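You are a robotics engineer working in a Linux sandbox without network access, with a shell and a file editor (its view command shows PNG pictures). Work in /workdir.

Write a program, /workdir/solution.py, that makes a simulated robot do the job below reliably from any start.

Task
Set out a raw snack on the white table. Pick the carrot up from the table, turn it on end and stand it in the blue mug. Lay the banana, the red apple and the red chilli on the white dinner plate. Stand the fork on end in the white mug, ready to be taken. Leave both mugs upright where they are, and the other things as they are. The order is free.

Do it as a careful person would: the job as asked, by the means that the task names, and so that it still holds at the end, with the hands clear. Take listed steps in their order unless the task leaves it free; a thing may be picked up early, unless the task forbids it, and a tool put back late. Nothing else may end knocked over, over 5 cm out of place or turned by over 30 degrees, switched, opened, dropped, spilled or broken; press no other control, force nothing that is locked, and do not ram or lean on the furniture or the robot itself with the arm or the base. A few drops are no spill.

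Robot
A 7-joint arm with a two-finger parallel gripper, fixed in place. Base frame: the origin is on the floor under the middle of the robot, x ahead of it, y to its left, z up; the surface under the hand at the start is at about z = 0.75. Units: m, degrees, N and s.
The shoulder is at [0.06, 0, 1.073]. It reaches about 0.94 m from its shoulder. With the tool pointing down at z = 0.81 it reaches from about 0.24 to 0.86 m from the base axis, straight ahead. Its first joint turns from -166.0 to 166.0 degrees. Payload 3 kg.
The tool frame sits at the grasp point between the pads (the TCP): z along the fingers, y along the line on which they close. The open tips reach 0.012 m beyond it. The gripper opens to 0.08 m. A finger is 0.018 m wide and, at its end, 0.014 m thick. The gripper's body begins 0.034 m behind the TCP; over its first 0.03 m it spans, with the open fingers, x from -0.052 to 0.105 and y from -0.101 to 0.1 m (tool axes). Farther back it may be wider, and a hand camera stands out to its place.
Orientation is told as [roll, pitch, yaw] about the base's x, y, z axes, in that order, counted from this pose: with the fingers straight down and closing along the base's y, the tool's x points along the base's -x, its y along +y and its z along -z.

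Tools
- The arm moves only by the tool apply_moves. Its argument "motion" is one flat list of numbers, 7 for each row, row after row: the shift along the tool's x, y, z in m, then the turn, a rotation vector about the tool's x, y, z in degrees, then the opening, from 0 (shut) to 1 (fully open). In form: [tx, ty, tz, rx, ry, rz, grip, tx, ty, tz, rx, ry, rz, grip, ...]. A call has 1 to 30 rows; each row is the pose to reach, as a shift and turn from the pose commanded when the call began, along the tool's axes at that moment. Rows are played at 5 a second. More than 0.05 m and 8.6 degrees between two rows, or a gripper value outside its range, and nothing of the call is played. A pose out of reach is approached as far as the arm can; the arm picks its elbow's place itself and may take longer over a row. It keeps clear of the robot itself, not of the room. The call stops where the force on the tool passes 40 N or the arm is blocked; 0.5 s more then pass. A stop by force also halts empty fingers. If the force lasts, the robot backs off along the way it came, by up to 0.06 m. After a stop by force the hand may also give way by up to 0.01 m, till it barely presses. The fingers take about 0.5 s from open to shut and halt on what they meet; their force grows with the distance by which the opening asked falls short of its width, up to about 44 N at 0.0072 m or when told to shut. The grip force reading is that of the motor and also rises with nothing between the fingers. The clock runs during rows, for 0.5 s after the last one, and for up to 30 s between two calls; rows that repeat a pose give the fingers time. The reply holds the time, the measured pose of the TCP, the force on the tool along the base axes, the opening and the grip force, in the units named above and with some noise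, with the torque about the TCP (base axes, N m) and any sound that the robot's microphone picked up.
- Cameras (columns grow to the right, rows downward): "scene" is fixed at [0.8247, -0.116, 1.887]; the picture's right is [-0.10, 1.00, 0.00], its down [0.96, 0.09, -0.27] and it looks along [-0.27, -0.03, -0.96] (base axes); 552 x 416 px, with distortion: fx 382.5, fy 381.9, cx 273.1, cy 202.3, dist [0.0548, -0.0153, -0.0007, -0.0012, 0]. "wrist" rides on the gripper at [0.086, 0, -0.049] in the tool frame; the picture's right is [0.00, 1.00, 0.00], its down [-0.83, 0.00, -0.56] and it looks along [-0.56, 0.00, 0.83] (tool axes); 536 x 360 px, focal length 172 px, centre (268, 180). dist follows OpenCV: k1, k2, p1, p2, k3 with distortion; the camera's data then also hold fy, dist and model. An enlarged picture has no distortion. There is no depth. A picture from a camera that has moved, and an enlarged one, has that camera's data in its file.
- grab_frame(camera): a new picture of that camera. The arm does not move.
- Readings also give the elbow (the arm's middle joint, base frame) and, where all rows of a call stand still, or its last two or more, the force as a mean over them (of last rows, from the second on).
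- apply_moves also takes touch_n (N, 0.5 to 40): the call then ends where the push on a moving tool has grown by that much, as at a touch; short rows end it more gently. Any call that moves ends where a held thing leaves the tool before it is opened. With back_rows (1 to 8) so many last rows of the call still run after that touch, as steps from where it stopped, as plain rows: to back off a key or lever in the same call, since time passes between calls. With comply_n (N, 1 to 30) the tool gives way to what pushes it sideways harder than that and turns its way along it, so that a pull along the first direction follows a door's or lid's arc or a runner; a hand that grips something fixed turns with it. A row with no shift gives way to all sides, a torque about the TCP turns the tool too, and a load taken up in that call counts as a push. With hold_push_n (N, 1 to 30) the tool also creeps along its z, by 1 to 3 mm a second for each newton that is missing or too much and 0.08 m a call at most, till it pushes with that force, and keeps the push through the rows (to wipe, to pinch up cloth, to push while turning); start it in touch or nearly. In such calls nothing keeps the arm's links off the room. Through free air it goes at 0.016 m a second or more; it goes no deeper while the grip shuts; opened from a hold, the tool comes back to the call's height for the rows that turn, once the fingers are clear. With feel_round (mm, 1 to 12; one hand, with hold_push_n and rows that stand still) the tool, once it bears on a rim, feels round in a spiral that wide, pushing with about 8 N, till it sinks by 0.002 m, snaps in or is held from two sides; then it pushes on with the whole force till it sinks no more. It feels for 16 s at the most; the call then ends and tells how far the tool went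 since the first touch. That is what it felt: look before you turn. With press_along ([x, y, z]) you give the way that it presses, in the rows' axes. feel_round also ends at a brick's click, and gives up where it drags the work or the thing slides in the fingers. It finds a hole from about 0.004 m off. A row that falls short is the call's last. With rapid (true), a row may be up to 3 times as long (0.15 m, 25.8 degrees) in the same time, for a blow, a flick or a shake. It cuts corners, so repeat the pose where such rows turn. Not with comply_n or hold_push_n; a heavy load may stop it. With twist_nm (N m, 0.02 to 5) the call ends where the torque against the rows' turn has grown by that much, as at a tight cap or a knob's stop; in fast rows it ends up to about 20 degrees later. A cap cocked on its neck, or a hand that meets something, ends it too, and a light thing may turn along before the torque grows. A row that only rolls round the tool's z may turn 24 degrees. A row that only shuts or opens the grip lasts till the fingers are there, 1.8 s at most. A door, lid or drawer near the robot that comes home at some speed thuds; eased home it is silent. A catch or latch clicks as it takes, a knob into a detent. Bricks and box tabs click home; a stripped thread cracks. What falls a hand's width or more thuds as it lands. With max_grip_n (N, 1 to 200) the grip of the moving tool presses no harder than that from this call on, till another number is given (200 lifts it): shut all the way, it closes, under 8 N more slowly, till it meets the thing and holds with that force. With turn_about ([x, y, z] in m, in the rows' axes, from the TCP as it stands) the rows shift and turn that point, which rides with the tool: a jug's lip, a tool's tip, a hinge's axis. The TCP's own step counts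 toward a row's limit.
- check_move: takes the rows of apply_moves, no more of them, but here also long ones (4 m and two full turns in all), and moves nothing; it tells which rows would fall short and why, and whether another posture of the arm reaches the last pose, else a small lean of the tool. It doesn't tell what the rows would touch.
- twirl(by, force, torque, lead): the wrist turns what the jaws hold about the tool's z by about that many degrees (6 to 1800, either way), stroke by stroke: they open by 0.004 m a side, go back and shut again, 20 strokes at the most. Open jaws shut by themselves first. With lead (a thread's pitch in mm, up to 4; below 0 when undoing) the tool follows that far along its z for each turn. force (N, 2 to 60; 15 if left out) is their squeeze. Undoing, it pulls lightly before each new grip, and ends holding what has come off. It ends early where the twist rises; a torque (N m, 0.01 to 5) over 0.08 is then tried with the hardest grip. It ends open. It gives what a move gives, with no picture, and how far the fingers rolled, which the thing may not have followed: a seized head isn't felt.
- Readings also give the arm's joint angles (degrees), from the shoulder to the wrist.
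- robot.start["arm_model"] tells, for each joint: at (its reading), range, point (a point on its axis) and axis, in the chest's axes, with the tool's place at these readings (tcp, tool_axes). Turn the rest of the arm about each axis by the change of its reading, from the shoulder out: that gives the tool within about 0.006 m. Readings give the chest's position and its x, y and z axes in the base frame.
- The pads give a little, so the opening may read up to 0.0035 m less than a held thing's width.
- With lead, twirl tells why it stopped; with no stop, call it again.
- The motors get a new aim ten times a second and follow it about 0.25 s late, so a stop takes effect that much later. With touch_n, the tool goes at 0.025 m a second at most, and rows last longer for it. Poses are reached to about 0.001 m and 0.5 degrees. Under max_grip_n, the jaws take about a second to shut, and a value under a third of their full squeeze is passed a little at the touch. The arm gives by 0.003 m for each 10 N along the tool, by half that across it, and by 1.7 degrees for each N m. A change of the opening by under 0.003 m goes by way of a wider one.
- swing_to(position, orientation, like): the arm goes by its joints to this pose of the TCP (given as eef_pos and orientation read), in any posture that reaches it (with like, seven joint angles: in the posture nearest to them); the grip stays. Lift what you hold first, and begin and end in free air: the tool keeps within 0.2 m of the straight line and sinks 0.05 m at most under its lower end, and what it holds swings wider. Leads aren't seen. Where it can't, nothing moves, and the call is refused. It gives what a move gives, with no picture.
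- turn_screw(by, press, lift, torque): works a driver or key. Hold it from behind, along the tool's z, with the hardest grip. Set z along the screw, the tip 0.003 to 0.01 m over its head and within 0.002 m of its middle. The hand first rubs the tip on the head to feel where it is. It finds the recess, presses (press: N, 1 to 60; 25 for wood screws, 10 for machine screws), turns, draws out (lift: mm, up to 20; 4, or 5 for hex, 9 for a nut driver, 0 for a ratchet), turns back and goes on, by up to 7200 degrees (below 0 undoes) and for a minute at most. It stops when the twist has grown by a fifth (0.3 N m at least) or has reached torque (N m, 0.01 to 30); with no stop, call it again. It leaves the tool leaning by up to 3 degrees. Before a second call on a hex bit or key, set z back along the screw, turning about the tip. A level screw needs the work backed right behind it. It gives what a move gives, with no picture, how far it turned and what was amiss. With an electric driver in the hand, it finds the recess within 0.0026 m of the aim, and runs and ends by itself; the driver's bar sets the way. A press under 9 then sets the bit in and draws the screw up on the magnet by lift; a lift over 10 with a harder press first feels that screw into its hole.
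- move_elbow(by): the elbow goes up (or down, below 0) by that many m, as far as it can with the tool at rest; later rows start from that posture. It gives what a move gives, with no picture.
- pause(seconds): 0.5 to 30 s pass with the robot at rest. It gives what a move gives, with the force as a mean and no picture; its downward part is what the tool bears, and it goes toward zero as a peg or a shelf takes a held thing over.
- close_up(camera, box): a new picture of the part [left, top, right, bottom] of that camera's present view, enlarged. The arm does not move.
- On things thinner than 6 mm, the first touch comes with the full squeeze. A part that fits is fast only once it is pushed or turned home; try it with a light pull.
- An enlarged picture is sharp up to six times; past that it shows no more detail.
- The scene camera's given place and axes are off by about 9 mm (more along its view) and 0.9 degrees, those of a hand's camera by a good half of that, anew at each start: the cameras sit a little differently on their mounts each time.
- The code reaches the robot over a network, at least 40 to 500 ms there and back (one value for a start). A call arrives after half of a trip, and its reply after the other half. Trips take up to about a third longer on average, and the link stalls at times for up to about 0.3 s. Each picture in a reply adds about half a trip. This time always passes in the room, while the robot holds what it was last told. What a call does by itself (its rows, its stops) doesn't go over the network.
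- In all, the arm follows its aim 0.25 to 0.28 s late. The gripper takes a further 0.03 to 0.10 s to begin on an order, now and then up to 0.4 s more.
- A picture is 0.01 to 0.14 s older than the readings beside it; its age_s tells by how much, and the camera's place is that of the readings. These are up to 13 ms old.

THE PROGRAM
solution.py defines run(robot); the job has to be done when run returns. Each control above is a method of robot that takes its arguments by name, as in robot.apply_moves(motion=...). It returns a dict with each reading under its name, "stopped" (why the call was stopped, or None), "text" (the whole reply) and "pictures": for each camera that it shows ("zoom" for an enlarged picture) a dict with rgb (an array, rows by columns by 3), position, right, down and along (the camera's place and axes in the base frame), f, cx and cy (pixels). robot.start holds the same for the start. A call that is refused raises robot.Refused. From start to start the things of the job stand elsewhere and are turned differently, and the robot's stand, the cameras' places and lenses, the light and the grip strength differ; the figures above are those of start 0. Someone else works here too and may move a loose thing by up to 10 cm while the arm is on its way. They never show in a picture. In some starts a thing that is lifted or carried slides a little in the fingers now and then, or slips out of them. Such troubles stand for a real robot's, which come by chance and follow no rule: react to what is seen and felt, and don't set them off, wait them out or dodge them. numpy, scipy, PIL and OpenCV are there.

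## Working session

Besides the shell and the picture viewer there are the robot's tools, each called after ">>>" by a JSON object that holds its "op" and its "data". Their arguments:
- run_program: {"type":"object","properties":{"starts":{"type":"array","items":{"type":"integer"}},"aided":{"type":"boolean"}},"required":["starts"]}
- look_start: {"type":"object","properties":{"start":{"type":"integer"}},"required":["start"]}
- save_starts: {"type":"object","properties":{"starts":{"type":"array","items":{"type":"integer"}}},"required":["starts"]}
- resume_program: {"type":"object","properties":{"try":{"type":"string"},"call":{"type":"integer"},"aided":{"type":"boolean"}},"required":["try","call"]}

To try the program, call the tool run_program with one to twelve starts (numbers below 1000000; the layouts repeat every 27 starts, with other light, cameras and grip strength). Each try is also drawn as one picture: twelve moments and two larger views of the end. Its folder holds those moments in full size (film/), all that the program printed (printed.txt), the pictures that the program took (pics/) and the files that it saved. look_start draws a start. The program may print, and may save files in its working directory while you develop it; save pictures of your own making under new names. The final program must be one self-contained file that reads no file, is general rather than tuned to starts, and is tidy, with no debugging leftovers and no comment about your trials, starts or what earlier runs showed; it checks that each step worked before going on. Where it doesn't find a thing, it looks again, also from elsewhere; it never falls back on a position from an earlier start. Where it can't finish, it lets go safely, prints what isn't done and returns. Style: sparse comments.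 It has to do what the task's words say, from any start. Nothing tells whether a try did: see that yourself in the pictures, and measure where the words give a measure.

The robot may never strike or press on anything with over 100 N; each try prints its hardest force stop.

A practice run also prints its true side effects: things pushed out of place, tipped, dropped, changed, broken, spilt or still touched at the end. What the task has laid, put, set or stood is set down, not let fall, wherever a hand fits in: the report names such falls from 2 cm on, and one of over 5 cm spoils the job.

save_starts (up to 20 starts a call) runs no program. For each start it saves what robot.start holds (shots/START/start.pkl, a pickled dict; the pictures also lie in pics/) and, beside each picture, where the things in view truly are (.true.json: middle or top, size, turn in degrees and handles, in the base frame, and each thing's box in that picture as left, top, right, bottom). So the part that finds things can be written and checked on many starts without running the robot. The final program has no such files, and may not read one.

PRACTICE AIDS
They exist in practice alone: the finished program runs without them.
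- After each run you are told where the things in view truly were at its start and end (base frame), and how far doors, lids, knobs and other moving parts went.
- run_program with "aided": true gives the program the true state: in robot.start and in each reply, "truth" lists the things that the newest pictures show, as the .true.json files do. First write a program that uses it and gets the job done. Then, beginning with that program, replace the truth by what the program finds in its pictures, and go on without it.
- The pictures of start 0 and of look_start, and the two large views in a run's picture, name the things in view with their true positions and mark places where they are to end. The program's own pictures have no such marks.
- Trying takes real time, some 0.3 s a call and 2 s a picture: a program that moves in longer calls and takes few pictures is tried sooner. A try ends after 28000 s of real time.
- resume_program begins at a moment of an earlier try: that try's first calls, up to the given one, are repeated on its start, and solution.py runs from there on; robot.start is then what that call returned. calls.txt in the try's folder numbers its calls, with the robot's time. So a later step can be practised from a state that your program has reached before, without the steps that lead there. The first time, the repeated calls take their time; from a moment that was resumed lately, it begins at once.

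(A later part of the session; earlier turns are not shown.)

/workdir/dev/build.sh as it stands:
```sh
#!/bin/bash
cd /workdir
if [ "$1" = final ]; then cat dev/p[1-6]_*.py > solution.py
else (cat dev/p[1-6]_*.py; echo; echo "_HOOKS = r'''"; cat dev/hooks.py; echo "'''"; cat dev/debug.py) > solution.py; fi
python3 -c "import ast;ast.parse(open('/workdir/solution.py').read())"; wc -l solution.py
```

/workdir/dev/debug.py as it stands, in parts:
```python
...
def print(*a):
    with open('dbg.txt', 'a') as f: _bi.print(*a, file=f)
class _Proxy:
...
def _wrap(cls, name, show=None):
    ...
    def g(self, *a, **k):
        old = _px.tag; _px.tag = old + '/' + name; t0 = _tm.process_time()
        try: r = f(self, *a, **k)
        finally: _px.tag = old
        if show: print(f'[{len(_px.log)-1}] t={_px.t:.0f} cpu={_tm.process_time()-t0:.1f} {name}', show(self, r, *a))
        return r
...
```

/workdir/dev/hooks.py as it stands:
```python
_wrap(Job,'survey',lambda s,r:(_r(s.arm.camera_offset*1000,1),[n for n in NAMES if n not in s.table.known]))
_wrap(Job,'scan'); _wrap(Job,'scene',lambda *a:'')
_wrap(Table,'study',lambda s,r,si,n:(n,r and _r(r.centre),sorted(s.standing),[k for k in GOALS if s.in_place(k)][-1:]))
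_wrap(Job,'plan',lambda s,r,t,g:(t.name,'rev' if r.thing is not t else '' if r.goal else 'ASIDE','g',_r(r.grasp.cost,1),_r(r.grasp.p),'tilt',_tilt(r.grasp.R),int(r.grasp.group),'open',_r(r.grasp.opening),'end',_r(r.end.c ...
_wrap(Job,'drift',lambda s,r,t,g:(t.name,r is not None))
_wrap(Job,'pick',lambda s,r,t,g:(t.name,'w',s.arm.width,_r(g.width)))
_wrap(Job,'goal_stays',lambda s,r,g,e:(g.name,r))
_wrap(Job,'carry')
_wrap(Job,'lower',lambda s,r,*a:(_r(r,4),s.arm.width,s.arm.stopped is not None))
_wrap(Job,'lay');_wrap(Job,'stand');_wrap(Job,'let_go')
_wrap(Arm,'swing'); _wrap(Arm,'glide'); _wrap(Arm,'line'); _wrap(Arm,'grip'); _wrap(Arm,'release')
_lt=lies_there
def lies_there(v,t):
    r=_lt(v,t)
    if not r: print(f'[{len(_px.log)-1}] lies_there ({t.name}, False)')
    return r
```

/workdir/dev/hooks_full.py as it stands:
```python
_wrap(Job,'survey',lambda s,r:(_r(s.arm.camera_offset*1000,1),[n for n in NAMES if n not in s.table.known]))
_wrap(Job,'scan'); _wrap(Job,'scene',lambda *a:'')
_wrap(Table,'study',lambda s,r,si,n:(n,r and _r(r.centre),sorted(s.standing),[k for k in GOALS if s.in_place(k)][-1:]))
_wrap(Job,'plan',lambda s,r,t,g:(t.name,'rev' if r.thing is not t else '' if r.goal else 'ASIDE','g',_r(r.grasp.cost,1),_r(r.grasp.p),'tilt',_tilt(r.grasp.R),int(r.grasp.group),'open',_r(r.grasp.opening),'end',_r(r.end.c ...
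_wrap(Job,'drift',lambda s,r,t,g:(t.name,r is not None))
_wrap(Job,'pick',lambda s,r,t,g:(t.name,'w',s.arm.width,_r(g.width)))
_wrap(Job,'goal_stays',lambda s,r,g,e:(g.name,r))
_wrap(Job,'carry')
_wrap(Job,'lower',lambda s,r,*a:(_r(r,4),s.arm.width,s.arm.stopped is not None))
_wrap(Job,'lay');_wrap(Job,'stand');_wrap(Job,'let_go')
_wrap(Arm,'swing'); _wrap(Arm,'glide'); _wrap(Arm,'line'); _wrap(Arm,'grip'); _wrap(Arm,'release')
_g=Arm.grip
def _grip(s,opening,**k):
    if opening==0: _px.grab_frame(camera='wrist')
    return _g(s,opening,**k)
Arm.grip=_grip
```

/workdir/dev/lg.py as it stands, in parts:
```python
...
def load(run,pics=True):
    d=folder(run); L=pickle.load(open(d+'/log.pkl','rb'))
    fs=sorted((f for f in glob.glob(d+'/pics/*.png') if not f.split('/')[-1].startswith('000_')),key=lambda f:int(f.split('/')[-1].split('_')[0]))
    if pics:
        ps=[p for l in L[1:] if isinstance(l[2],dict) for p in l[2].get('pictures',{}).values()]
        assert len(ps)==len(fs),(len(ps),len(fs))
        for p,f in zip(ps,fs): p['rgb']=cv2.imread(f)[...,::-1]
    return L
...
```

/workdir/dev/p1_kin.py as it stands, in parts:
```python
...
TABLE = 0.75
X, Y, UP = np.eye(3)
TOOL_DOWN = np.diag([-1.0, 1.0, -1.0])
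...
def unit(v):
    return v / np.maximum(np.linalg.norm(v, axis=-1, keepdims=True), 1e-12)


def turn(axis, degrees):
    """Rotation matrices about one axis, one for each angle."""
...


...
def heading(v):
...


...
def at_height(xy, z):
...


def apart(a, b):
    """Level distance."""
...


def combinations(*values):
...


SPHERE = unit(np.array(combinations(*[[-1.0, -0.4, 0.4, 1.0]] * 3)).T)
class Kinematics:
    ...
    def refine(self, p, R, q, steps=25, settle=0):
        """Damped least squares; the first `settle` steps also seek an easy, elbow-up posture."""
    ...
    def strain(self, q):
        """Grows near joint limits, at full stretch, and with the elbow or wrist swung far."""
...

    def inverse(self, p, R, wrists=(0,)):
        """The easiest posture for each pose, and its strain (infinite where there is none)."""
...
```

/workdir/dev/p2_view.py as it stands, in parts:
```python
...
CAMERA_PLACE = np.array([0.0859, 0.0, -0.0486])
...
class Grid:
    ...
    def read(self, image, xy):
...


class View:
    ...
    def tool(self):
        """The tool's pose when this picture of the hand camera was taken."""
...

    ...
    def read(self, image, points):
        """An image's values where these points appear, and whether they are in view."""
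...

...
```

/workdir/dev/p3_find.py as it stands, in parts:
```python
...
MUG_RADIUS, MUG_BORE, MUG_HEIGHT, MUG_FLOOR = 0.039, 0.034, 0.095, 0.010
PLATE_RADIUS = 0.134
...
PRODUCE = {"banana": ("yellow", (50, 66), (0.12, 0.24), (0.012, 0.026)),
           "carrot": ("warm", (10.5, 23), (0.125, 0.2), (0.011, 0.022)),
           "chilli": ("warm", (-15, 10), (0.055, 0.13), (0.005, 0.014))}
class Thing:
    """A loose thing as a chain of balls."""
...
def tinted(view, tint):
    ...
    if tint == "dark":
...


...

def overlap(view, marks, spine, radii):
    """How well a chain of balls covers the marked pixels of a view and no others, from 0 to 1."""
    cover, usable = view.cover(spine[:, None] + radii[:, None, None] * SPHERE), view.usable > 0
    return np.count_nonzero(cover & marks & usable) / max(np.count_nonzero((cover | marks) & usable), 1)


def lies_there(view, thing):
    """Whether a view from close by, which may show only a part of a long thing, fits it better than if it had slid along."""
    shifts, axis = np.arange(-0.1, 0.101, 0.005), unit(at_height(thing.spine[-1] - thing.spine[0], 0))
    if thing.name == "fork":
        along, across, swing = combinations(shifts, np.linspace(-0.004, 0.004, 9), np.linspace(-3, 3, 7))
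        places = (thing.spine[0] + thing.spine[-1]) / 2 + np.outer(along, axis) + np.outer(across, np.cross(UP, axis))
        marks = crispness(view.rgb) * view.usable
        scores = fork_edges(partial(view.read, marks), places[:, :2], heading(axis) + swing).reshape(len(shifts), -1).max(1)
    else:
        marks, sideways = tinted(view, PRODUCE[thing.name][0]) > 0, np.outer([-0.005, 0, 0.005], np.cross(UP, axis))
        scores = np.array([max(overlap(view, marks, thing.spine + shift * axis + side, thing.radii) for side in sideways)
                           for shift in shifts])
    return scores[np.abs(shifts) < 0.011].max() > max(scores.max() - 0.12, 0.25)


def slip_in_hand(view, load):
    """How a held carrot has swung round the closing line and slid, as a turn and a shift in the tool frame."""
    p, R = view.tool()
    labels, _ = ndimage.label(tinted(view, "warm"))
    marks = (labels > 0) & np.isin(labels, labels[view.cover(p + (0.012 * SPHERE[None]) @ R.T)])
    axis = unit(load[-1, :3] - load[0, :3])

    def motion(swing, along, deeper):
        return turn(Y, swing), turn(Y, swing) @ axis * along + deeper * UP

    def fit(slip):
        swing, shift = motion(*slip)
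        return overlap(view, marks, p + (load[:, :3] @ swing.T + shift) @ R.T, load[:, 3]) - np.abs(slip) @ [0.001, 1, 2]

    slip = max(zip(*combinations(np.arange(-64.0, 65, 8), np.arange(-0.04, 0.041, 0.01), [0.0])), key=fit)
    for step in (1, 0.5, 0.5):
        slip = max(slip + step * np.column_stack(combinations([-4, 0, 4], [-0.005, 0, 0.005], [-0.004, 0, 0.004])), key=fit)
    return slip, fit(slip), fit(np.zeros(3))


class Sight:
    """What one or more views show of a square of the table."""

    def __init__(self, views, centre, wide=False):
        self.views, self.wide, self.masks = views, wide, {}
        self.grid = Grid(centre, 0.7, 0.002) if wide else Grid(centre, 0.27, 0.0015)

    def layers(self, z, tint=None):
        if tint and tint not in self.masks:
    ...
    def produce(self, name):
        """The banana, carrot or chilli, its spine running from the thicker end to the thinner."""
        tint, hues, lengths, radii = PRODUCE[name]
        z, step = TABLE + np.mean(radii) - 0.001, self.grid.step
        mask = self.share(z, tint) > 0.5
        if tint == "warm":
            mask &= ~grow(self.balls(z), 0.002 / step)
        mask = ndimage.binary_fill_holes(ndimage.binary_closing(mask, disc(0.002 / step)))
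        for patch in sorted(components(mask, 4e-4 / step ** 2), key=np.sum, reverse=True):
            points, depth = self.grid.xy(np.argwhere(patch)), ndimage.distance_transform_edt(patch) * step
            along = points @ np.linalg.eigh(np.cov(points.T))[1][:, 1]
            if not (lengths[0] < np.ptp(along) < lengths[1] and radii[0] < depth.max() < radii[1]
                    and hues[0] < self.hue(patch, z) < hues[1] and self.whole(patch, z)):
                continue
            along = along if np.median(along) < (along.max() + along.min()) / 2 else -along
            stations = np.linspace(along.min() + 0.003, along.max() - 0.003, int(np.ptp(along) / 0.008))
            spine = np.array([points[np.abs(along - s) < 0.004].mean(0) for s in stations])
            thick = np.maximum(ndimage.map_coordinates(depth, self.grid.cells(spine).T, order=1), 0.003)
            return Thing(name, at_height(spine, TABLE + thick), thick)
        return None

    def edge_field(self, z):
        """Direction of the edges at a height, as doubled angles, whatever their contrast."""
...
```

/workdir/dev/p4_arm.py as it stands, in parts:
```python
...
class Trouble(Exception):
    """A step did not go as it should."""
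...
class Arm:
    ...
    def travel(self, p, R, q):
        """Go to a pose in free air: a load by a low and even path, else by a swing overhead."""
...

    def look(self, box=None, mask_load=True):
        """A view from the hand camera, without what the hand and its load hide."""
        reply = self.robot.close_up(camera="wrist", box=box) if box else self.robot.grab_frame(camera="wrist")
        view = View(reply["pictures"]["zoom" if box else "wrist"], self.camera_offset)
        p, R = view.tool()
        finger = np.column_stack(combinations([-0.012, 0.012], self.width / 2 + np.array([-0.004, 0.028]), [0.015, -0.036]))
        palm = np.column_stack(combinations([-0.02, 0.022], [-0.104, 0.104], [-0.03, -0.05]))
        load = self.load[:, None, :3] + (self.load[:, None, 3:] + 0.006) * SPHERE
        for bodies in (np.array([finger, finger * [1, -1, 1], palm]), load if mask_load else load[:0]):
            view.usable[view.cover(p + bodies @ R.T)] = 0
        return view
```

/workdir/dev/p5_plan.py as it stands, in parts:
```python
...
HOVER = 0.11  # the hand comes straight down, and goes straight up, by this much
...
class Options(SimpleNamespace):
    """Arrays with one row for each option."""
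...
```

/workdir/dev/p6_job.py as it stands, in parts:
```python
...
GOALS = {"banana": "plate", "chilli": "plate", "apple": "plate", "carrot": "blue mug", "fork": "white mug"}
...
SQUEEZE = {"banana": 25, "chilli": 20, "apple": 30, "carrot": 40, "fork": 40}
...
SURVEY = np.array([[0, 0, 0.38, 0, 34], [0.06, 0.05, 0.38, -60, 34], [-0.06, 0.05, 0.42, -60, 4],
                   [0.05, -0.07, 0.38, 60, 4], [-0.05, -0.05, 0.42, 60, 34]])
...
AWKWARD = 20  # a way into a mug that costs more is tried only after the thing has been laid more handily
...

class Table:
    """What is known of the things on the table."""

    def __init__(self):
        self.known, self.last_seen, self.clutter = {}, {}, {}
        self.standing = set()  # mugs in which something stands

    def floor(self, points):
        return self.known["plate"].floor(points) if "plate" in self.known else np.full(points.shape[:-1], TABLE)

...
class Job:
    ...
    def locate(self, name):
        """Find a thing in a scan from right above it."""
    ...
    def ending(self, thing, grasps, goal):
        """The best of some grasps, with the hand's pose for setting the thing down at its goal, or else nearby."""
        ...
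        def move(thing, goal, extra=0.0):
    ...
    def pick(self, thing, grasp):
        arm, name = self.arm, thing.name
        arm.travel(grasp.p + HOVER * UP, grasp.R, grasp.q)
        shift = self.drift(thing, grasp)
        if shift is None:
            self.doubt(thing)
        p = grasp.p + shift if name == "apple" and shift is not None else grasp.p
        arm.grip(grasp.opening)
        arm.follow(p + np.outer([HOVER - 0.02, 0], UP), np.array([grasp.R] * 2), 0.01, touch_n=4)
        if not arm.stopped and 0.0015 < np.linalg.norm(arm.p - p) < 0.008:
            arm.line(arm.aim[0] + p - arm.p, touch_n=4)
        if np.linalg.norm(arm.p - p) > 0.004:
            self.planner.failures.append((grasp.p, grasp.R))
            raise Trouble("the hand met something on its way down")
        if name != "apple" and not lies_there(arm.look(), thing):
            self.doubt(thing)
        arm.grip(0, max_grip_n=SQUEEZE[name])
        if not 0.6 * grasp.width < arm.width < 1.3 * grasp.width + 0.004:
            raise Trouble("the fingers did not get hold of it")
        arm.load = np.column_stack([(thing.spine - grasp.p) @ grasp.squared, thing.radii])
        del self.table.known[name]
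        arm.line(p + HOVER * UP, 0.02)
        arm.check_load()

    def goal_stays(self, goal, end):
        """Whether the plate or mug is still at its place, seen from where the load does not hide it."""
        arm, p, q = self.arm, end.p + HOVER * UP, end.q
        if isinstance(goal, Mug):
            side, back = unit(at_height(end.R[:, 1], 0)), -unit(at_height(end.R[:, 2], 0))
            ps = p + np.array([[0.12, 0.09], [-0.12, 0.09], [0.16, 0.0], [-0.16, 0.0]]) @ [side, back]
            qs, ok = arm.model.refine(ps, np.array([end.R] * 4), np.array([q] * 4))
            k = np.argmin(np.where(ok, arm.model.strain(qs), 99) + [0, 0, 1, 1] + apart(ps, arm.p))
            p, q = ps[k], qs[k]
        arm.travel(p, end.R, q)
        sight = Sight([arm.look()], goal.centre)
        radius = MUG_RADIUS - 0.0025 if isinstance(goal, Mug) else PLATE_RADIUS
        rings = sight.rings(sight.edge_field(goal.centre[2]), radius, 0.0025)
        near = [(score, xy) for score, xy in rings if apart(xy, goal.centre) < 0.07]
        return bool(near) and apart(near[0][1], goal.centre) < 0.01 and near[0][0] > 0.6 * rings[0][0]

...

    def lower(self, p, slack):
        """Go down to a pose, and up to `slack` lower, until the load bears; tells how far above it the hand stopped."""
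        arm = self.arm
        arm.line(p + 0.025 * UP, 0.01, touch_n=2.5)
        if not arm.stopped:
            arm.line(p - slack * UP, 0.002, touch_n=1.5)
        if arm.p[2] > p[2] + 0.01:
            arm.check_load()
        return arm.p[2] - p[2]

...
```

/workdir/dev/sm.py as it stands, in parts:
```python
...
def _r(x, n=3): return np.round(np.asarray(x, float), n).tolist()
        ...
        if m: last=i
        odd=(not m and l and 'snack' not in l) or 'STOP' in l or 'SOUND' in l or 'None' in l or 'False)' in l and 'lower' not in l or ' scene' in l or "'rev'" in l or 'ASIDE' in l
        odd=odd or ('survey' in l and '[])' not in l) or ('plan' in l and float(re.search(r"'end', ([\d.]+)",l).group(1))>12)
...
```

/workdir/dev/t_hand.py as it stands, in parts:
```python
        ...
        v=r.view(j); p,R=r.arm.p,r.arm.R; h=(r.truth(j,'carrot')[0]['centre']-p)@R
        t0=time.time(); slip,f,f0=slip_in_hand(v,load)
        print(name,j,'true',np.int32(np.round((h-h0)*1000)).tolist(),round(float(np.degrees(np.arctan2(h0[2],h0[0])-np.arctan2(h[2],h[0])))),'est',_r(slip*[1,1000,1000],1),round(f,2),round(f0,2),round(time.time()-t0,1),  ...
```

```bash
cd /workdir && python3 - <<'EOF'
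def sub(f,old,new):
    s=open(f).read(); assert old in s,(f,old); open(f,'w').write(s.replace(old,new))
def between(f,a,b,new):
    s=open(f).read(); i=s.index(a); j=s.index(b,i); open(f,'w').write(s[:i]+new+s[j:])
A='dev/p4_arm.py'; J='dev/p6_job.py'; F='dev/p3_find.py'
sub(A,"box=None, mask_load=True","box=None"); sub(A,"load if mask_load else load[:0]","load")
between(F,"def overlap(","def lies_there(",'''def overlap(view, marks, spine, radii, counted=True):
    """How well a chain of balls covers the marked pixels of a view and no others, from 0 to 1."""
    cover = view.cover(spine[:, None] + radii[:, None, None] * SPHERE)
    return np.count_nonzero(cover & marks & counted) / max(np.count_nonzero((cover | marks) & counted), 1)


''')
between(F,"        marks, sideways = tinted","class Sight:",'''        marks, sideways = tinted(view, PRODUCE[thing.name][0]) > 0, np.outer([-0.005, 0, 0.005], np.cross(UP, axis))
        scores = np.array([max(overlap(view, marks, thing.spine + shift * axis + side, thing.radii, view.usable > 0)
                               for side in sideways) for shift in shifts])
    return scores[np.abs(shifts) < 0.011].max() > max(scores.max() - 0.12, 0.25)


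def slip_in_hand(view, load):
    """How a held carrot has swung round the closing line and slid: a turn and a shift in the tool frame, or None."""
    p, R = view.tool()
    labels, _ = ndimage.label(tinted(view, "warm"))
    marks = (labels > 0) & np.isin(labels, labels[view.cover(p + 0.008 * SPHERE[None])])
    axis = unit(load[-1, :3] - load[0, :3])

    def motion(swing, along, deeper):
        return turn(Y, swing), turn(Y, swing) @ axis * along + deeper * UP

    def fit(slip):
        swing, shift = motion(*slip)
        return overlap(view, marks, p + (load[:, :3] @ swing.T + shift) @ R.T, load[:, 3]) - np.abs(slip) @ [0.0005, 1, 2]

    slip = max(np.column_stack(combinations(np.arange(-60.0, 61, 6), np.arange(-0.04, 0.041, 0.01), [0.0])), key=fit)
    for step in (1, 0.5, 0.5):
        slip = max(slip + step * np.column_stack(combinations([-4, 0, 4], [-0.005, 0, 0.005], [-0.004, 0, 0.004])), key=fit)
    return motion(*slip) if fit(slip) > max(fit(np.zeros(3)) + 0.05, 0.6) else None


''')
sub(F,"""            return Thing(name, at_height(spine, TABLE + thick), thick)
""","""            spine, thick = np.vstack([spine, spine[-1] + 0.006 * unit(spine[-1] - spine[-3])]), np.append(thick, 0.002)
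            return Thing(name, at_height(spine, TABLE + thick), thick)
""")
between(J,"    def goal_stays(","    def lower(",'''    def look_ahead(self, goal, end):
        """A view of the plate or mug, from close to it and from where the load does not hide it."""
        arm, p, q = self.arm, end.p + HOVER * UP, end.q
        if isinstance(goal, Mug):
            side, back = unit(at_height(end.R[:, 1], 0)), -unit(at_height(end.R[:, 2], 0))
            ps = p + np.array([[0.12, 0.09], [-0.12, 0.09], [0.16, 0.0], [-0.16, 0.0]]) @ [side, back]
            qs, ok = arm.model.refine(ps, np.array([end.R] * 4), np.array([q] * 4))
            k = np.argmin(np.where(ok, arm.model.strain(qs), 99) + [0, 0, 1, 1] + apart(ps, arm.p))
            p, q = ps[k], qs[k]
        arm.travel(p, end.R, q)
        return arm.look()

    def carry(self, move):
        """Bring the load over its goal, wherever that now is and however it now sits; the pose for setting it down."""
        (_, thing, grasp, goal, end), arm = move, self.arm
        for _ in range(3 if goal else 0):
            view, before = self.look_ahead(goal, end), goal
            slip = slip_in_hand(view, arm.load) if thing.name == "carrot" else None
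            if slip:
                squared = grasp.squared @ slip[0].T
                grasp = Options(**{**vars(grasp), "p": grasp.p - squared @ slip[1], "squared": squared})
                arm.load = load_of(thing, grasp)
            if not stands_there(view, goal):
                goal, self.just_scanned = self.locate(goal.name), None
            if slip or goal is not before:
                end = self.ending(thing, grasp[None], goal)
                if end is None or end.cost > move.end.cost + AWKWARD:
                    raise Trouble("it cannot be set down with this hold")
            if apart(before.centre, goal.centre) < 0.005:
                break
        arm.travel(end.p + HOVER * UP, end.R, end.q)
        return end

''')
sub(J,"arm.load = np.column_stack([(thing.spine - grasp.p) @ grasp.squared, thing.radii])","arm.load = load_of(thing, grasp)")
sub(J,"""class Table:
""",'''def load_of(thing, grasp):
    """A held thing's balls in the tool frame."""
    return np.column_stack([(thing.spine - grasp.p) @ grasp.squared, thing.radii])


class Table:
''')
s=open(F).read()
s+='''

def stands_there(view, goal):
    """Whether a view shows the rim of the plate or of a mug at its known place."""
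    sight = Sight([view], goal.centre)
    radius = MUG_RADIUS - 0.0025 if isinstance(goal, Mug) else PLATE_RADIUS
    rings = sight.rings(sight.edge_field(goal.centre[2]), radius, 0.0025)
    near = [(score, xy) for score, xy in rings if apart(xy, goal.centre) < 0.07]
    return bool(near) and apart(near[0][1], goal.centre) < 0.01 and near[0][0] > 0.6 * rings[0][0]
'''
open(F,'w').write(s)
H='dev/hooks.py'
sub(H,"_wrap(Job,'goal_stays',lambda s,r,g,e:(g.name,r))","_wrap(Job,'look_ahead')")
open(H,'a').write('''_st=stands_there
def stands_there(v,g):
    r=_st(v,g)
    if not r: print(f'[{len(_px.log)-1}] stands_there ({g.name}, False)')
    return r
_si=slip_in_hand
def slip_in_hand(v,l):
    r=_si(v,l)
    if r: print(f'[{len(_px.log)-1}] SLIP', _r(Rotation.from_matrix(r[0]).as_rotvec(degrees=True)[1],1), _r(r[1]))
    return r
''')
sub('dev/sm.py',"'STOP' in l or","'STOP' in l or 'SLIP' in l or")
sub('dev/t_hand.py',"t0=time.time(); slip,f,f0=slip_in_hand(v,load)","t0=time.time(); sl=slip_in_hand(v,load)")
sub('dev/t_hand.py',"_r(slip*[1,1000,1000],1),round(f,2),round(f0,2),","sl and (_r(Rotation.from_matrix(sl[0]).as_rotvec(degrees=True)[1],1),_r(sl[1]),_r(sl[0]@h0+sl[1]-h)),")
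EOF
OMP_NUM_THREADS=1 python3 dev/t_hand.py 12 > /tmp/a.txt & OMP_NUM_THREADS=1 python3 dev/t_hand.py 10 11; wait; cat /tmp/a.txt
cat > dev/t_x.py <<'EOF'
exec(open('dev/rp.py').read())
for n in range(40):
    job=Job(SimpleNamespace(start=pickle.load(open(f'shots/{n}/start.pkl','rb')))); m=job.arm.model; facing=turn(UP,heading(job.middle)); o=[]
    for out,twist in ((0.55, 90), (0.5, 60), (0.45, 120)):
        centre=facing@[out,0,TABLE]; R = facing @ turn(UP, twist + SURVEY[:, 3]) @ TOOL_DOWN @ turn(Y, SURVEY[:, 4]); p = centre + SURVEY[:, :3] @ facing.T - R @ CAMERA_PLACE
        o.append(_r(m.inverse(p,R)[1].max(),1))
    print(n,round(float(heading(job.middle))),round(float(np.linalg.norm(job.middle[:2])),2),o,end='; ')
EOF
python3 dev/t_x.py
```

```text
10:2 39 true [0, 1, 0] 0 est None 0.7 
10:9 41 true [1, 0, 1] -2 est None 0.6 
10:11 40 true [-1, 0, 0] 0 est None 0.6 
10:20 40 true [0, 1, 1] 2 est (0.0, [0.005, 0.0, 0.0], [0.005, -0.0, -0.001]) 0.7 flip
11:4 134 true [0, 0, 0] -1 est None 0.8 
11:6 134 true [1, 0, 0] 1 est None 0.7 
11:7 134 true [0, -1, 0] -1 est None 0.6 
11:8 135 true [0, 0, 0] 0 est None 0.5 
12:13 135 true [1, 1, 0] 0 est None 0.6 
12:16 165 true [1, 0, 0] 0 est None 0.8 
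12:17 235 true [5, 2, 23] 28 est None 0.6 flip
12:18 159 true [2, -1, 1] -1 est None 0.7 
12:19 168 true [0, 1, 0] 1 est None 0.8 
12:21 136 true [0, 0, 4] 5 est (6.0, [0.002, -0.0, -0.001], [0.004, -0.0, -0.001]) 0.6 flip
12:22 140 true [0, 0, 0] 1 est None 0.6 
12:24 137 true [1, 0, 1] 2 est (2.0, [0.007, 0.0, -0.003], [0.007, -0.0, -0.003]) 0.6 flip
12:26 136 true [0, 0, 0] 0 est None 0.4 
0 -16 0.53 [0.7, 0.3, inf]; 1 -4 0.51 [0.7, 0.2, inf]; 2 24 0.53 [0.5, 0.1, inf]; 3 -3 0.59 [0.7, 0.2, inf]; 4 32 0.56 [0.4, 0.1, inf]; 5 26 0.46 [0.5, 0.1, inf]; 6 -11 0.46 [0.7, 0.3, inf]; 7 1 0.55 [0.7, 0.2, inf]; 8 7 0.53 [0.6, 0.2, inf]; 9 34 0.49 [0.4, 0.1, inf]; 10 27 0.65 [0.5, 0.1, inf]; 11 -7 0.49 [0.7, 0.2, inf]; 12 48 0.48 [0.2, 0.1, inf]; 13 23 0.47 [0.5, 0.1, inf]; 14 25 0.65 [0.5, 0.1, inf]; 15 9 0.57 [0.6, 0.2, inf]; 16 15 0.46 [0.6, 0.2, inf]; 17 38 0.65 [0.3, 0.1, inf]; 18 41 0.49 [0.3, 0.1, inf]; 19 17 0.47 [0.6, 0.2, inf]; 20 -62 0.55 [0.2, 0.1, inf]; 21 6 0.54 [0.6, 0.2, inf]; 22 11 0.51 [0.6, 0.2, inf]; 23 -56 0.52 [0.3, 0.1, inf]; 24 -5 0.49 [0.7, 0.2, inf]; 25 -6 0.66 [0.7, 0.2, inf]; 26 38 0.59 [0.3, 0.1, inf]; 27 -15 0.59 [0.7, 0.3, inf]; 28 -8 0.46 [0.7, 0.3, inf]; 29 23 0.49 [0.5, 0.1, inf]; 30 4 0.48 [0.7, 0.2, inf]; 31 33 0.55 [0.4, 0.1, inf]; 32 21 0.51 [0.5, 0.1, inf]; 33 -14 0.5 [0.7, 0.3, inf]; 34 -6 0.52 [0.7, 0.2, inf]; 35 2 0.51 [0.7, 0.2, inf]; 36 33 0.5 [0.4, 0.1, inf]; 37 32 0.61 [0.4, 0.1, inf]; 38 0 0.57 [0.7, 0.2, inf]; 39 55 0.48 [0.2, 0.1, inf]; 
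```

```bash
cd /workdir && sed -i 's/(0.45, 120))/(0.48, 30))/' dev/p6_job.py dev/t_x.py && python3 dev/t_x.py | grep -o inf | wc -l; cp dev/hooks.py dev/hooks_full.py; cat >> dev/hooks.py <<'EOF'
for _k in ('banana','chilli','apple','fork'): del GOALS[_k]
SQUEEZE['carrot']=15
EOF
dev/build.sh; cp dev/hooks_full.py dev/hooks.py
```

```text
0
1531 solution.py
```

>>> {"op": "run_program", "data": {"starts": [17,24,21,8,22], "aided": true}}

```text
start 17: the program ran to its end; ended at 181 s after 88 calls; force stops 0; side effects: none; picture: runs/013_start17/film.png
truly, at the start (base frame, m): carrot middle [0.368, 0.357, 0.766], turned 38.0 degrees; mug middle [0.543, 0.49, 0.797], turned -68.0 degrees; banana middle [0.497, 0.698, 0.766]; dinner plate middle [0.18, 0.489, 0.762], turned 40.0 degrees; apple middle [0.781, 0.351, 0.783], turned -7.0 degrees; chilli middle [0.381, 0.739, 0.759], turned 33.0 degrees; fork middle [0.569, 0.089, 0.761], turned 164.0 degrees; mug middle [0.444, 0.271, 0.797], turned -50.0 degrees
truly, at the end (base frame, m): carrot middle [0.5, 0.548, 0.825], turned 133.0 degrees; mug middle [0.543, 0.49, 0.797], turned -68.0 degrees; banana middle [0.497, 0.698, 0.766]; dinner plate middle [0.18, 0.489, 0.762], turned 40.0 degrees; apple middle [0.781, 0.351, 0.783], turned -7.0 degrees; chilli middle [0.381, 0.739, 0.759], turned 33.0 degrees; fork middle [0.569, 0.089, 0.761], turned 164.0 degrees; mug middle [0.46, 0.244, 0.797], turned -48.0 degrees

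start 24: the program ran to its end; ended at 112 s after 51 calls; force stops 0; side effects: none; picture: runs/013_start24/film.png
truly, at the start (base frame, m): carrot middle [0.348, -0.168, 0.766], turned 95.0 degrees; mug middle [0.571, 0.029, 0.797], turned 107.0 degrees; banana middle [0.695, 0.192, 0.766]; dinner plate middle [0.33, 0.274, 0.762], turned -83.0 degrees; apple middle [0.829, -0.094, 0.783], turned -47.0 degrees; chilli middle [0.83, 0.311, 0.759], turned -150.0 degrees; fork middle [0.24, -0.217, 0.761], turned -73.0 degrees; mug middle [0.475, -0.312, 0.797], turned 45.0 degrees
truly, at the end (base frame, m): carrot middle [0.575, -0.005, 0.84], turned 83.0 degrees; mug middle [0.571, 0.029, 0.797], turned 107.0 degrees; banana middle [0.695, 0.192, 0.766]; dinner plate middle [0.33, 0.274, 0.762], turned -83.0 degrees; apple middle [0.829, -0.094, 0.783], turned -47.0 degrees; chilli middle [0.83, 0.311, 0.759], turned -150.0 degrees; fork middle [0.24, -0.217, 0.761], turned -73.0 degrees; mug middle [0.475, -0.312, 0.797], turned 45.0 degrees; takeout bowl middle [0.769, 0.058, 0.785], turned 0.0 degrees; onion middle [0.78, -0.25, 0.789], turned 10.0 degrees

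start 21: the program ran to its end; ended at 120 s after 53 calls; force stops 0; side effects: none; picture: runs/013_start21/film.png
truly, at the start (base frame, m): carrot middle [0.411, 0.08, 0.766], turned 75.0 degrees; mug middle [0.543, 0.03, 0.797], turned 168.0 degrees; banana middle [0.695, 0.192, 0.766]; dinner plate middle [0.316, 0.412, 0.762], turned -106.0 degrees; apple middle [0.706, -0.107, 0.783], turned -150.0 degrees; chilli middle [0.805, 0.3, 0.759], turned 146.0 degrees; fork middle [0.349, -0.298, 0.761], turned 97.0 degrees; mug middle [0.492, -0.254, 0.797], turned 132.0 degrees
truly, at the end (base frame, m): carrot middle [0.576, 0.021, 0.839], turned 158.0 degrees; mug middle [0.543, 0.03, 0.797], turned 168.0 degrees; banana middle [0.695, 0.192, 0.766]; dinner plate middle [0.316, 0.412, 0.762], turned -106.0 degrees; apple middle [0.706, -0.107, 0.783], turned -150.0 degrees; chilli middle [0.805, 0.3, 0.759], turned 146.0 degrees; fork middle [0.349, -0.298, 0.761], turned 97.0 degrees; mug middle [0.492, -0.254, 0.797], turned 132.0 degrees; takeout bowl middle [0.769, 0.058, 0.785], turned 0.0 degrees

start 8: the program ran to its end; ended at 140 s after 69 calls; force stops 0; side effects: none; picture: runs/013_start8/film.png
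truly, at the start (base frame, m): carrot middle [0.38, 0.073, 0.766], turned -132.0 degrees; mug middle [0.585, 0.036, 0.797], turned 1.0 degrees; banana middle [0.695, 0.192, 0.766]; dinner plate middle [0.303, 0.358, 0.762], turned -158.0 degrees; apple middle [0.668, -0.287, 0.783], turned 38.0 degrees; chilli middle [0.808, 0.249, 0.759], turned 99.0 degrees; fork middle [0.44, -0.314, 0.761], turned 65.0 degrees; mug middle [0.602, -0.151, 0.797], turned -177.0 degrees; potato middle [0.549, 0.509, 0.776], turned 70.0 degrees; raisin bagel middle [0.66, 0.393, 0.769]
truly, at the end (base frame, m): carrot middle [0.556, 0.05, 0.841], turned -60.0 degrees; mug middle [0.585, 0.036, 0.797], turned 1.0 degrees; banana middle [0.695, 0.192, 0.766]; dinner plate middle [0.303, 0.358, 0.762], turned -158.0 degrees; apple middle [0.668, -0.287, 0.783], turned 38.0 degrees; chilli middle [0.808, 0.249, 0.759], turned 99.0 degrees; fork middle [0.44, -0.314, 0.761], turned 65.0 degrees; mug middle [0.602, -0.151, 0.797], turned -177.0 degrees; takeout bowl middle [0.769, 0.058, 0.785], turned 0.0 degrees

start 22: the program ran to its end; ended at 110 s after 53 calls; force stops 0; side effects: none; picture: runs/013_start22/film.png
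truly, at the start (base frame, m): carrot middle [0.326, 0.136, 0.766], turned -135.0 degrees; mug middle [0.508, 0.105, 0.797], turned -117.0 degrees; banana middle [0.745, 0.242, 0.766]; dinner plate middle [0.366, 0.415, 0.762], turned -16.0 degrees; apple middle [0.639, -0.139, 0.783], turned -122.0 degrees; chilli middle [0.826, 0.44, 0.759], turned 66.0 degrees; fork middle [0.347, -0.241, 0.761], turned -85.0 degrees; mug middle [0.5, -0.225, 0.797], turned 83.0 degrees
truly, at the end (base frame, m): carrot middle [0.504, 0.133, 0.841], turned -43.0 degrees; mug middle [0.508, 0.105, 0.797], turned -116.0 degrees; banana middle [0.745, 0.242, 0.766]; dinner plate middle [0.366, 0.415, 0.762], turned -16.0 degrees; apple middle [0.639, -0.139, 0.783], turned -122.0 degrees; chilli middle [0.826, 0.44, 0.759], turned 66.0 degrees; fork middle [0.347, -0.241, 0.761], turned -85.0 degrees; mug middle [0.5, -0.225, 0.797], turned 83.0 degrees; takeout bowl middle [0.819, 0.108, 0.785], turned 0.0 degrees
```

```bash
cd /workdir && python3 dev/sm.py 13 | cut -c1-200; python3 dev/t_piv.py carrot 13; echo; cut -c1-220 runs/013_start17/dbg.txt | head -20; python3 dev/lg.py calls 13:17 30 46 | cut -c1-160
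```

```text
== 13:8 calls 70 tilts [72, 0] The snack is set out.
   (28) carrot: the arm did not get there
== 13:17 calls 89 tilts [122, 0] Not done: carrot
   (37)   slide carrot [24, 0, 37] /pick/line
   (38)   slide carrot [-18, 1, -10] carry/look_ahead/glide
   (38)   MOVED mug1 [16, -27, 0] carry/look_ahead/glide hand 150->238
   [39] SLIP 4.0 [0.002, -0.0, 0.001]
   (41)   slide carrot [5, 0, 6] /stand/lower/line
   (42)   slide carrot [7, 1, 4] /stand/lower/line
   (43)   fall carrot [0.003, -0.006, 0.018]
   [58] study ('carrot', None, [], [])
   [60] scene
   (60) REFUSED swing_to it found no way there; nothing moved
   (60) REFUSED swing_to it found no way there; nothing moved
   (60) REFUSED swing_to it found no way there; nothing moved
   (60) Put off: the arm did not get there
   [79] study ('carrot', None, [], [])
   [81] scene
   (81) REFUSED swing_to it found no way there; nothing moved
   (81) REFUSED swing_to it found no way there; nothing moved
   (81) REFUSED swing_to it found no way there; nothing moved
   (81) Put off: the arm did not get there
   (81) Not done: carrot
== 13:21 calls 54 tilts [68, 0] The snack is set out.
   [10] survey ([1.7, 1.9, 11.5, -7.4, 0.3, 9.8], ['white mug'])
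   [12] scene
   (38)   slide carrot [14, 0, 25] /pick/line
   [40] SLIP 46.0 [0.0, -0.0, -0.004]
== 13:22 calls 54 tilts [72, 0] The snack is set out.
   [10] survey ([1.3, 1.8, 9.5, -14.0, -6.4, 8.8], ['white mug'])
   [12] scene
== 13:24 calls 52 tilts [69, 0] The snack is set out.
   [38] SLIP 2.0 [0.005, 0.0, 0.0]

13:8 [53] F=13.4 w=0.0202 [22,0,5] [22,0,5] [22,0,5] [23,1,5] [22,0,5] [22,1,5]
13:17 [36] F=12.4 w=0.0144 [-48,0,11] [-23,0,49] [-41,1,39] [-41,0,38] [-37,0,43] [-30,1,48]
13:21 [37] F=14.9 w=0.0156 [-41,-1,15] [-27,-1,40] [-29,-1,42] [-31,-2,44] [-30,-1,44] [-31,-1,44]
13:22 [37] F=13.5 w=0.0199 [24,1,5] [23,1,5] [24,1,5] [24,1,5] [24,2,5] [24,2,5]
13:24 [35] F=15.1 w=0.0201 [-24,-1,9] [-24,-1,10] [-24,-1,10] [-24,-1,9] [-24,0,10] [-24,0,9]
[10] t=16 cpu=17.0 survey ([-3.0, 0.9, 15.2, 2.1, -10.6, 1.6], [])
[16] t=38 cpu=2.7 study ('white mug', [0.431, 0.286, 0.845], [], [])
[22] t=49 cpu=3.3 study ('blue mug', [0.537, 0.507, 0.845], [], [])
[28] t=59 cpu=3.1 study ('carrot', [0.387, 0.373, 0.763], [], [])
[28] t=59 cpu=3.7 plan ('carrot', '', 'g', 4.1, [0.328, 0.329, 0.765], 'tilt', 14, 179986, 'open', 0.036, 'end', 5.5, [0.519, 0.525, 0.893], 62, [32, 38, 2, 82, 59, 82, 58])
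[31] t=73 cpu=0.1 drift ('carrot', True)
[37] t=86 cpu=0.4 pick ('carrot', 'w', 0.0143, 0.014)
[39] SLIP 4.0 [0.002, -0.0, 0.001]
[42] t=104 cpu=0.0 lower (0.0016, 0.0141, True)
[52] t=116 cpu=3.2 study ('blue mug', [0.537, 0.507, 0.845], [], [])
[58] t=126 cpu=0.1 study ('carrot', None, [], [])
[60] t=131 cpu=0.2 scene 
   REFUSED swing_to it found no way there; nothing moved
   REFUSED swing_to it found no way there; nothing moved
   REFUSED swing_to it found no way there; nothing moved
Put off: the arm did not get there
[73] t=154 cpu=2.7 study ('blue mug', [0.536, 0.507, 0.845], [], [])
[79] t=163 cpu=0.2 study ('carrot', None, [], [])
[81] t=168 cpu=0.3 scene 
   REFUSED swing_to it found no way there; nothing moved
30 apply /pick/glide 3 73.0 [0.3268, 0.3285, 0.8751] 0.0801 0.0 [0.2, 0.8, -0.4] [0.03, -0.01, -0.01] 
31 grab_ /pick/drift 0       
32 apply /pick/grip 1 74.7 [0.3269, 0.3285, 0.8752] 0.0364 0.1 [-0.8, -0.2, -0.7] [-0.04, -0.01, 0.0] 
33 apply /pick 13 80.1 [0.3267, 0.3282, 0.7643] 0.0364 0.1 [0.6, -0.5, 0.3] [0.01, -0.03, 0.0] 
34 apply /pick/line 2 81.3 [0.3283, 0.3289, 0.7652] 0.0364 0.0 [0.2, -0.3, 0.8] [-0.02, 0.0, 0.01] 
35 grab_ /pick 0       
36 apply /pick/grip 1 84.0 [0.3283, 0.3289, 0.7652] 0.0144 12.4 [-0.7, -1.0, 0.1] [0.0, -0.02, 0.02] 
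37 apply /pick/line 7 86.2 [0.3283, 0.3274, 0.8744] 0.0143 12.0 [0.3, 0.3, -0.1] [0.0, 0.0, 0.04] 
38 apply /carry/look_ahead/glide 22 91.7 [0.4982, 0.3776, 1.0037] 0.0142 11.6 [0.6, 1.1, 0.0] [-0.03, -0.05, 0.01] 
39 grab_ /carry/look_ahead 0       
40 apply /carry/glide 7 95.7 [0.5204, 0.5234, 1.0051] 0.0142 11.4 [-0.3, 0.1, -0.8] [0.03, 0.01, 0.03] 
41 apply /stand/lower/line 10 100.1 [0.5216, 0.5235, 0.9171] 0.0141 11.2 [1.2, 0.2, -0.6] [-0.02, -0.01, -0.04] 
42 apply /stand/lower/line 20 103.7 [0.52, 0.5245, 0.8936] 0.0141 11.3 [-0.8, 0.3, 0.1] [-0.01, -0.01, 0.0] stopped in row 14: the force on the tool changed b
43 apply /stand/release/grip 1 105.0 [0.5199, 0.5246, 0.8936] 0.0301 0.1 [-0.6, 0.5, 0.2] [-0.02, 0.0, 0.01] 
44 apply /stand/release/line 2 106.1 [0.5209, 0.5237, 0.8946] 0.0301 0.1 [-0.2, 0.2, 0.5] [0.0, 0.02, 0.01] 
45 apply /stand/release/grip 1 107.5 [0.5208, 0.5237, 0.8945] 0.0797 0.1 [0.3, 0.0, 0.1] [-0.01, 0.02, 0.05] 
46 apply /scan/glide 4 109.6 [0.5215, 0.5245, 1.0253] 0.0797 0.0 [-0.1, -0.3, 0.0] [0.0, 0.01, -0.02] 
```

View /workdir/runs/013_start17/film.png

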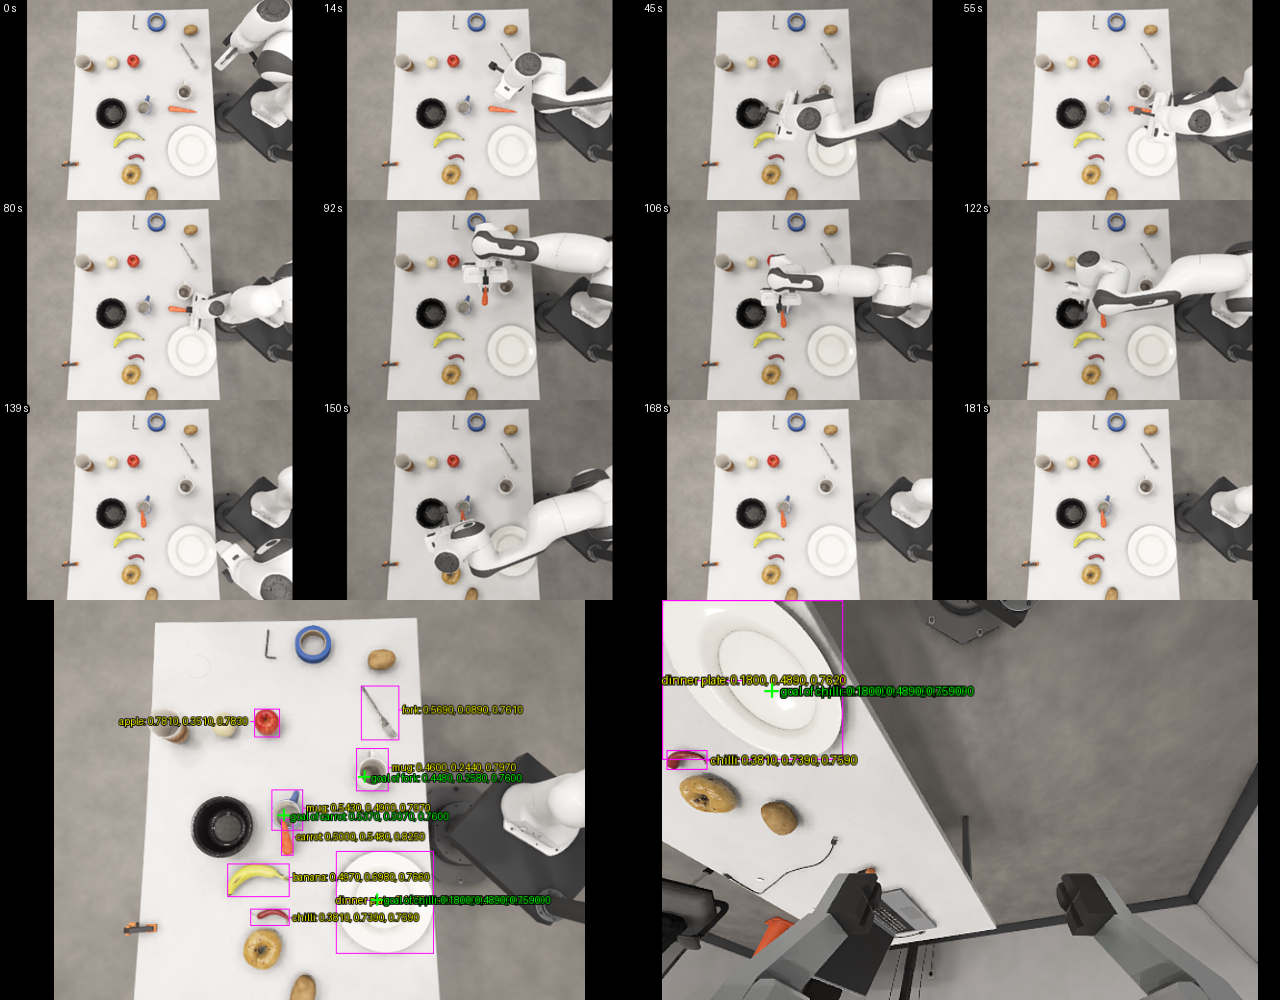

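```bash
cd /workdir && cat > dev/t_x.py <<'EOF'
exec(open('dev/rp.py').read())
for run,a,b in (('13:17',59,68),('13:8',27,34)):
  L=lg.load(run,False)
  for i,l in list(enumerate(L))[a:b]:
    if l[0]=='swing_to': print(i,l[3],_r(l[1]['position']),_r(l[1]['orientation'],0),_r(l[1]['like'],0),end=' ')
    else: print(i,l[0],l[3],len(l[1].get('motion',[]))//7,end=' ')
    print(l[2] if isinstance(l[2],str) else [l[2].get(k) for k in('eef_pos','orientation','joint angles','stopped')])
    if not isinstance(l[2],str) and ('short' in l[2]['text'] or 'reach' in l[2]['text']): print('     ',[x for x in l[2]['text'].split('\n') if 'short' in x or 'reach' in x])
EOF
python3 dev/t_x.py; grep plan runs/013_start8/dbg.txt
```

```text
59 /scene/swing [0.285, -0.309, 1.13] [0.0, 0.0, -47.0] [-54.0, -32.0, -0.0, 141.0, 0.0, 71.0, -7.0] [[0.2848, -0.3084, 1.1304], [0.0, -0.2, -47.3], [-54.6, -31.9, 0.6, 141.0, 0.4, 70.7, -6.9], None]
60 close_up /scene 0 [None, None, None, None]
61 /scene/swing [-0.227, 0.353, 1.13] [0.0, 0.0, 123.0] [121.0, -18.0, 7.0, 129.0, 2.0, 69.0, 4.0] it found no way there; nothing moved
62 /scene/swing/swing [0.391, 0.255, 1.13] [-0.0, -0.0, 38.0] [33.0, -25.0, 4.0, 135.0, 1.0, 70.0, -1.0] [[0.3918, 0.2544, 1.13], [-0.5, 0.1, 37.7], [32.5, -25.0, 4.5, 135.4, 1.6, 69.6, -1.6], None]
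63 /scene/swing/swing [-0.227, 0.353, 1.13] [0.0, 0.0, 123.0] [121.0, -18.0, 7.0, 129.0, 2.0, 69.0, 4.0] it found no way there; nothing moved
64 /scene/swing/swing/swing [0.111, 0.434, 1.13] [-0.0, 0.0, 80.0] [77.0, -22.0, 6.0, 132.0, 2.0, 69.0, 1.0] [[0.1111, 0.4335, 1.1296], [-0.2, 0.2, 80.0], [78.0, -21.6, 4.8, 132.4, 1.6, 69.2, 1.8], None]
65 /scene/swing/swing/swing [-0.227, 0.353, 1.13] [0.0, 0.0, 123.0] [121.0, -18.0, 7.0, 129.0, 2.0, 69.0, 4.0] it found no way there; nothing moved
66 apply_moves /scene/swing/swing/swing/glide 9 [[-0.1705, 0.3881, 1.1311], [0.0, 0.1, 115.0], [160.2, -23.5, -34.9, 129.5, -13.9, 70.8, 17.3], None]
      ["out of reach, approached as far as the arm can: row 7 (row 7: the arm would meet the robot's body; short by 0.022 m and 3.0 degrees)"]
67 apply_moves /scene/glide 3 [[-0.1705, 0.3881, 1.131], [0.0, 0.1, 115.0], [160.2, -23.5, -34.9, 129.5, -13.9, 70.8, 17.3], None]
      ["out of reach, approached as far as the arm can: row 1 (row 1: the arm would meet the robot's body; short by 0.032 m and 4.0 degrees)"]
27 apply_moves /scan/line 4 [[0.417, 0.083, 1.0619], [0.2, 23.0, 90.2], [31.9, -26.5, -8.1, 146.1, -25.6, 72.2, -54.7], None]
28 close_up /scan 0 [None, None, None, None]
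29 /pick/swing [0.396, 0.09, 0.945] [0.0, 14.0, 48.0] [12.0, -16.0, 6.0, 155.0, -7.0, 54.0, -26.0] [[0.3965, 0.0898, 0.9444], [0.0, 14.0, 47.4], [12.0, -16.3, 6.0, 155.1, -6.5, 53.5, -25.5], None]
30 apply_moves /pick/glide 3 [[0.3944, 0.094, 0.8726], [0.1, 14.0, 47.9], [11.2, -5.1, 6.7, 157.4, -9.8, 40.3, -21.8], None]
31 apply_moves /let_go/release/grip 1 [[0.3945, 0.0939, 0.8727], [0.0, 14.0, 47.9], [11.2, -5.1, 6.7, 157.4, -9.8, 40.3, -21.9], None]
32 apply_moves /let_go/release/line 3 [[0.3952, 0.0913, 0.8907], [0.0, 14.0, 47.9], [11.3, -8.3, 6.4, 157.2, -8.8, 43.5, -23.3], None]
33 apply_moves /let_go/release/grip 1 [[0.3952, 0.0913, 0.8906], [0.0, 14.0, 47.9], [11.3, -8.3, 6.4, 157.2, -8.8, 43.5, -23.3], None]
[28] t=60 cpu=3.9 plan ('carrot', '', 'g', 1.2, [0.396, 0.09, 0.765], 'tilt', 14, 14, 'open', 0.041, 'end', 3.5, [0.557, 0.053, 0.87], 62, [-12, 22, 1, 109, 41, 96, -145])
[46] t=88 cpu=3.3 plan ('carrot', '', 'g', 1.2, [0.396, 0.09, 0.765], 'tilt', 14, 14, 'open', 0.041, 'end', 4.4, [0.557, 0.052, 0.869], 61, [-12, 22, 1, 109, 41, 96, -144])
```

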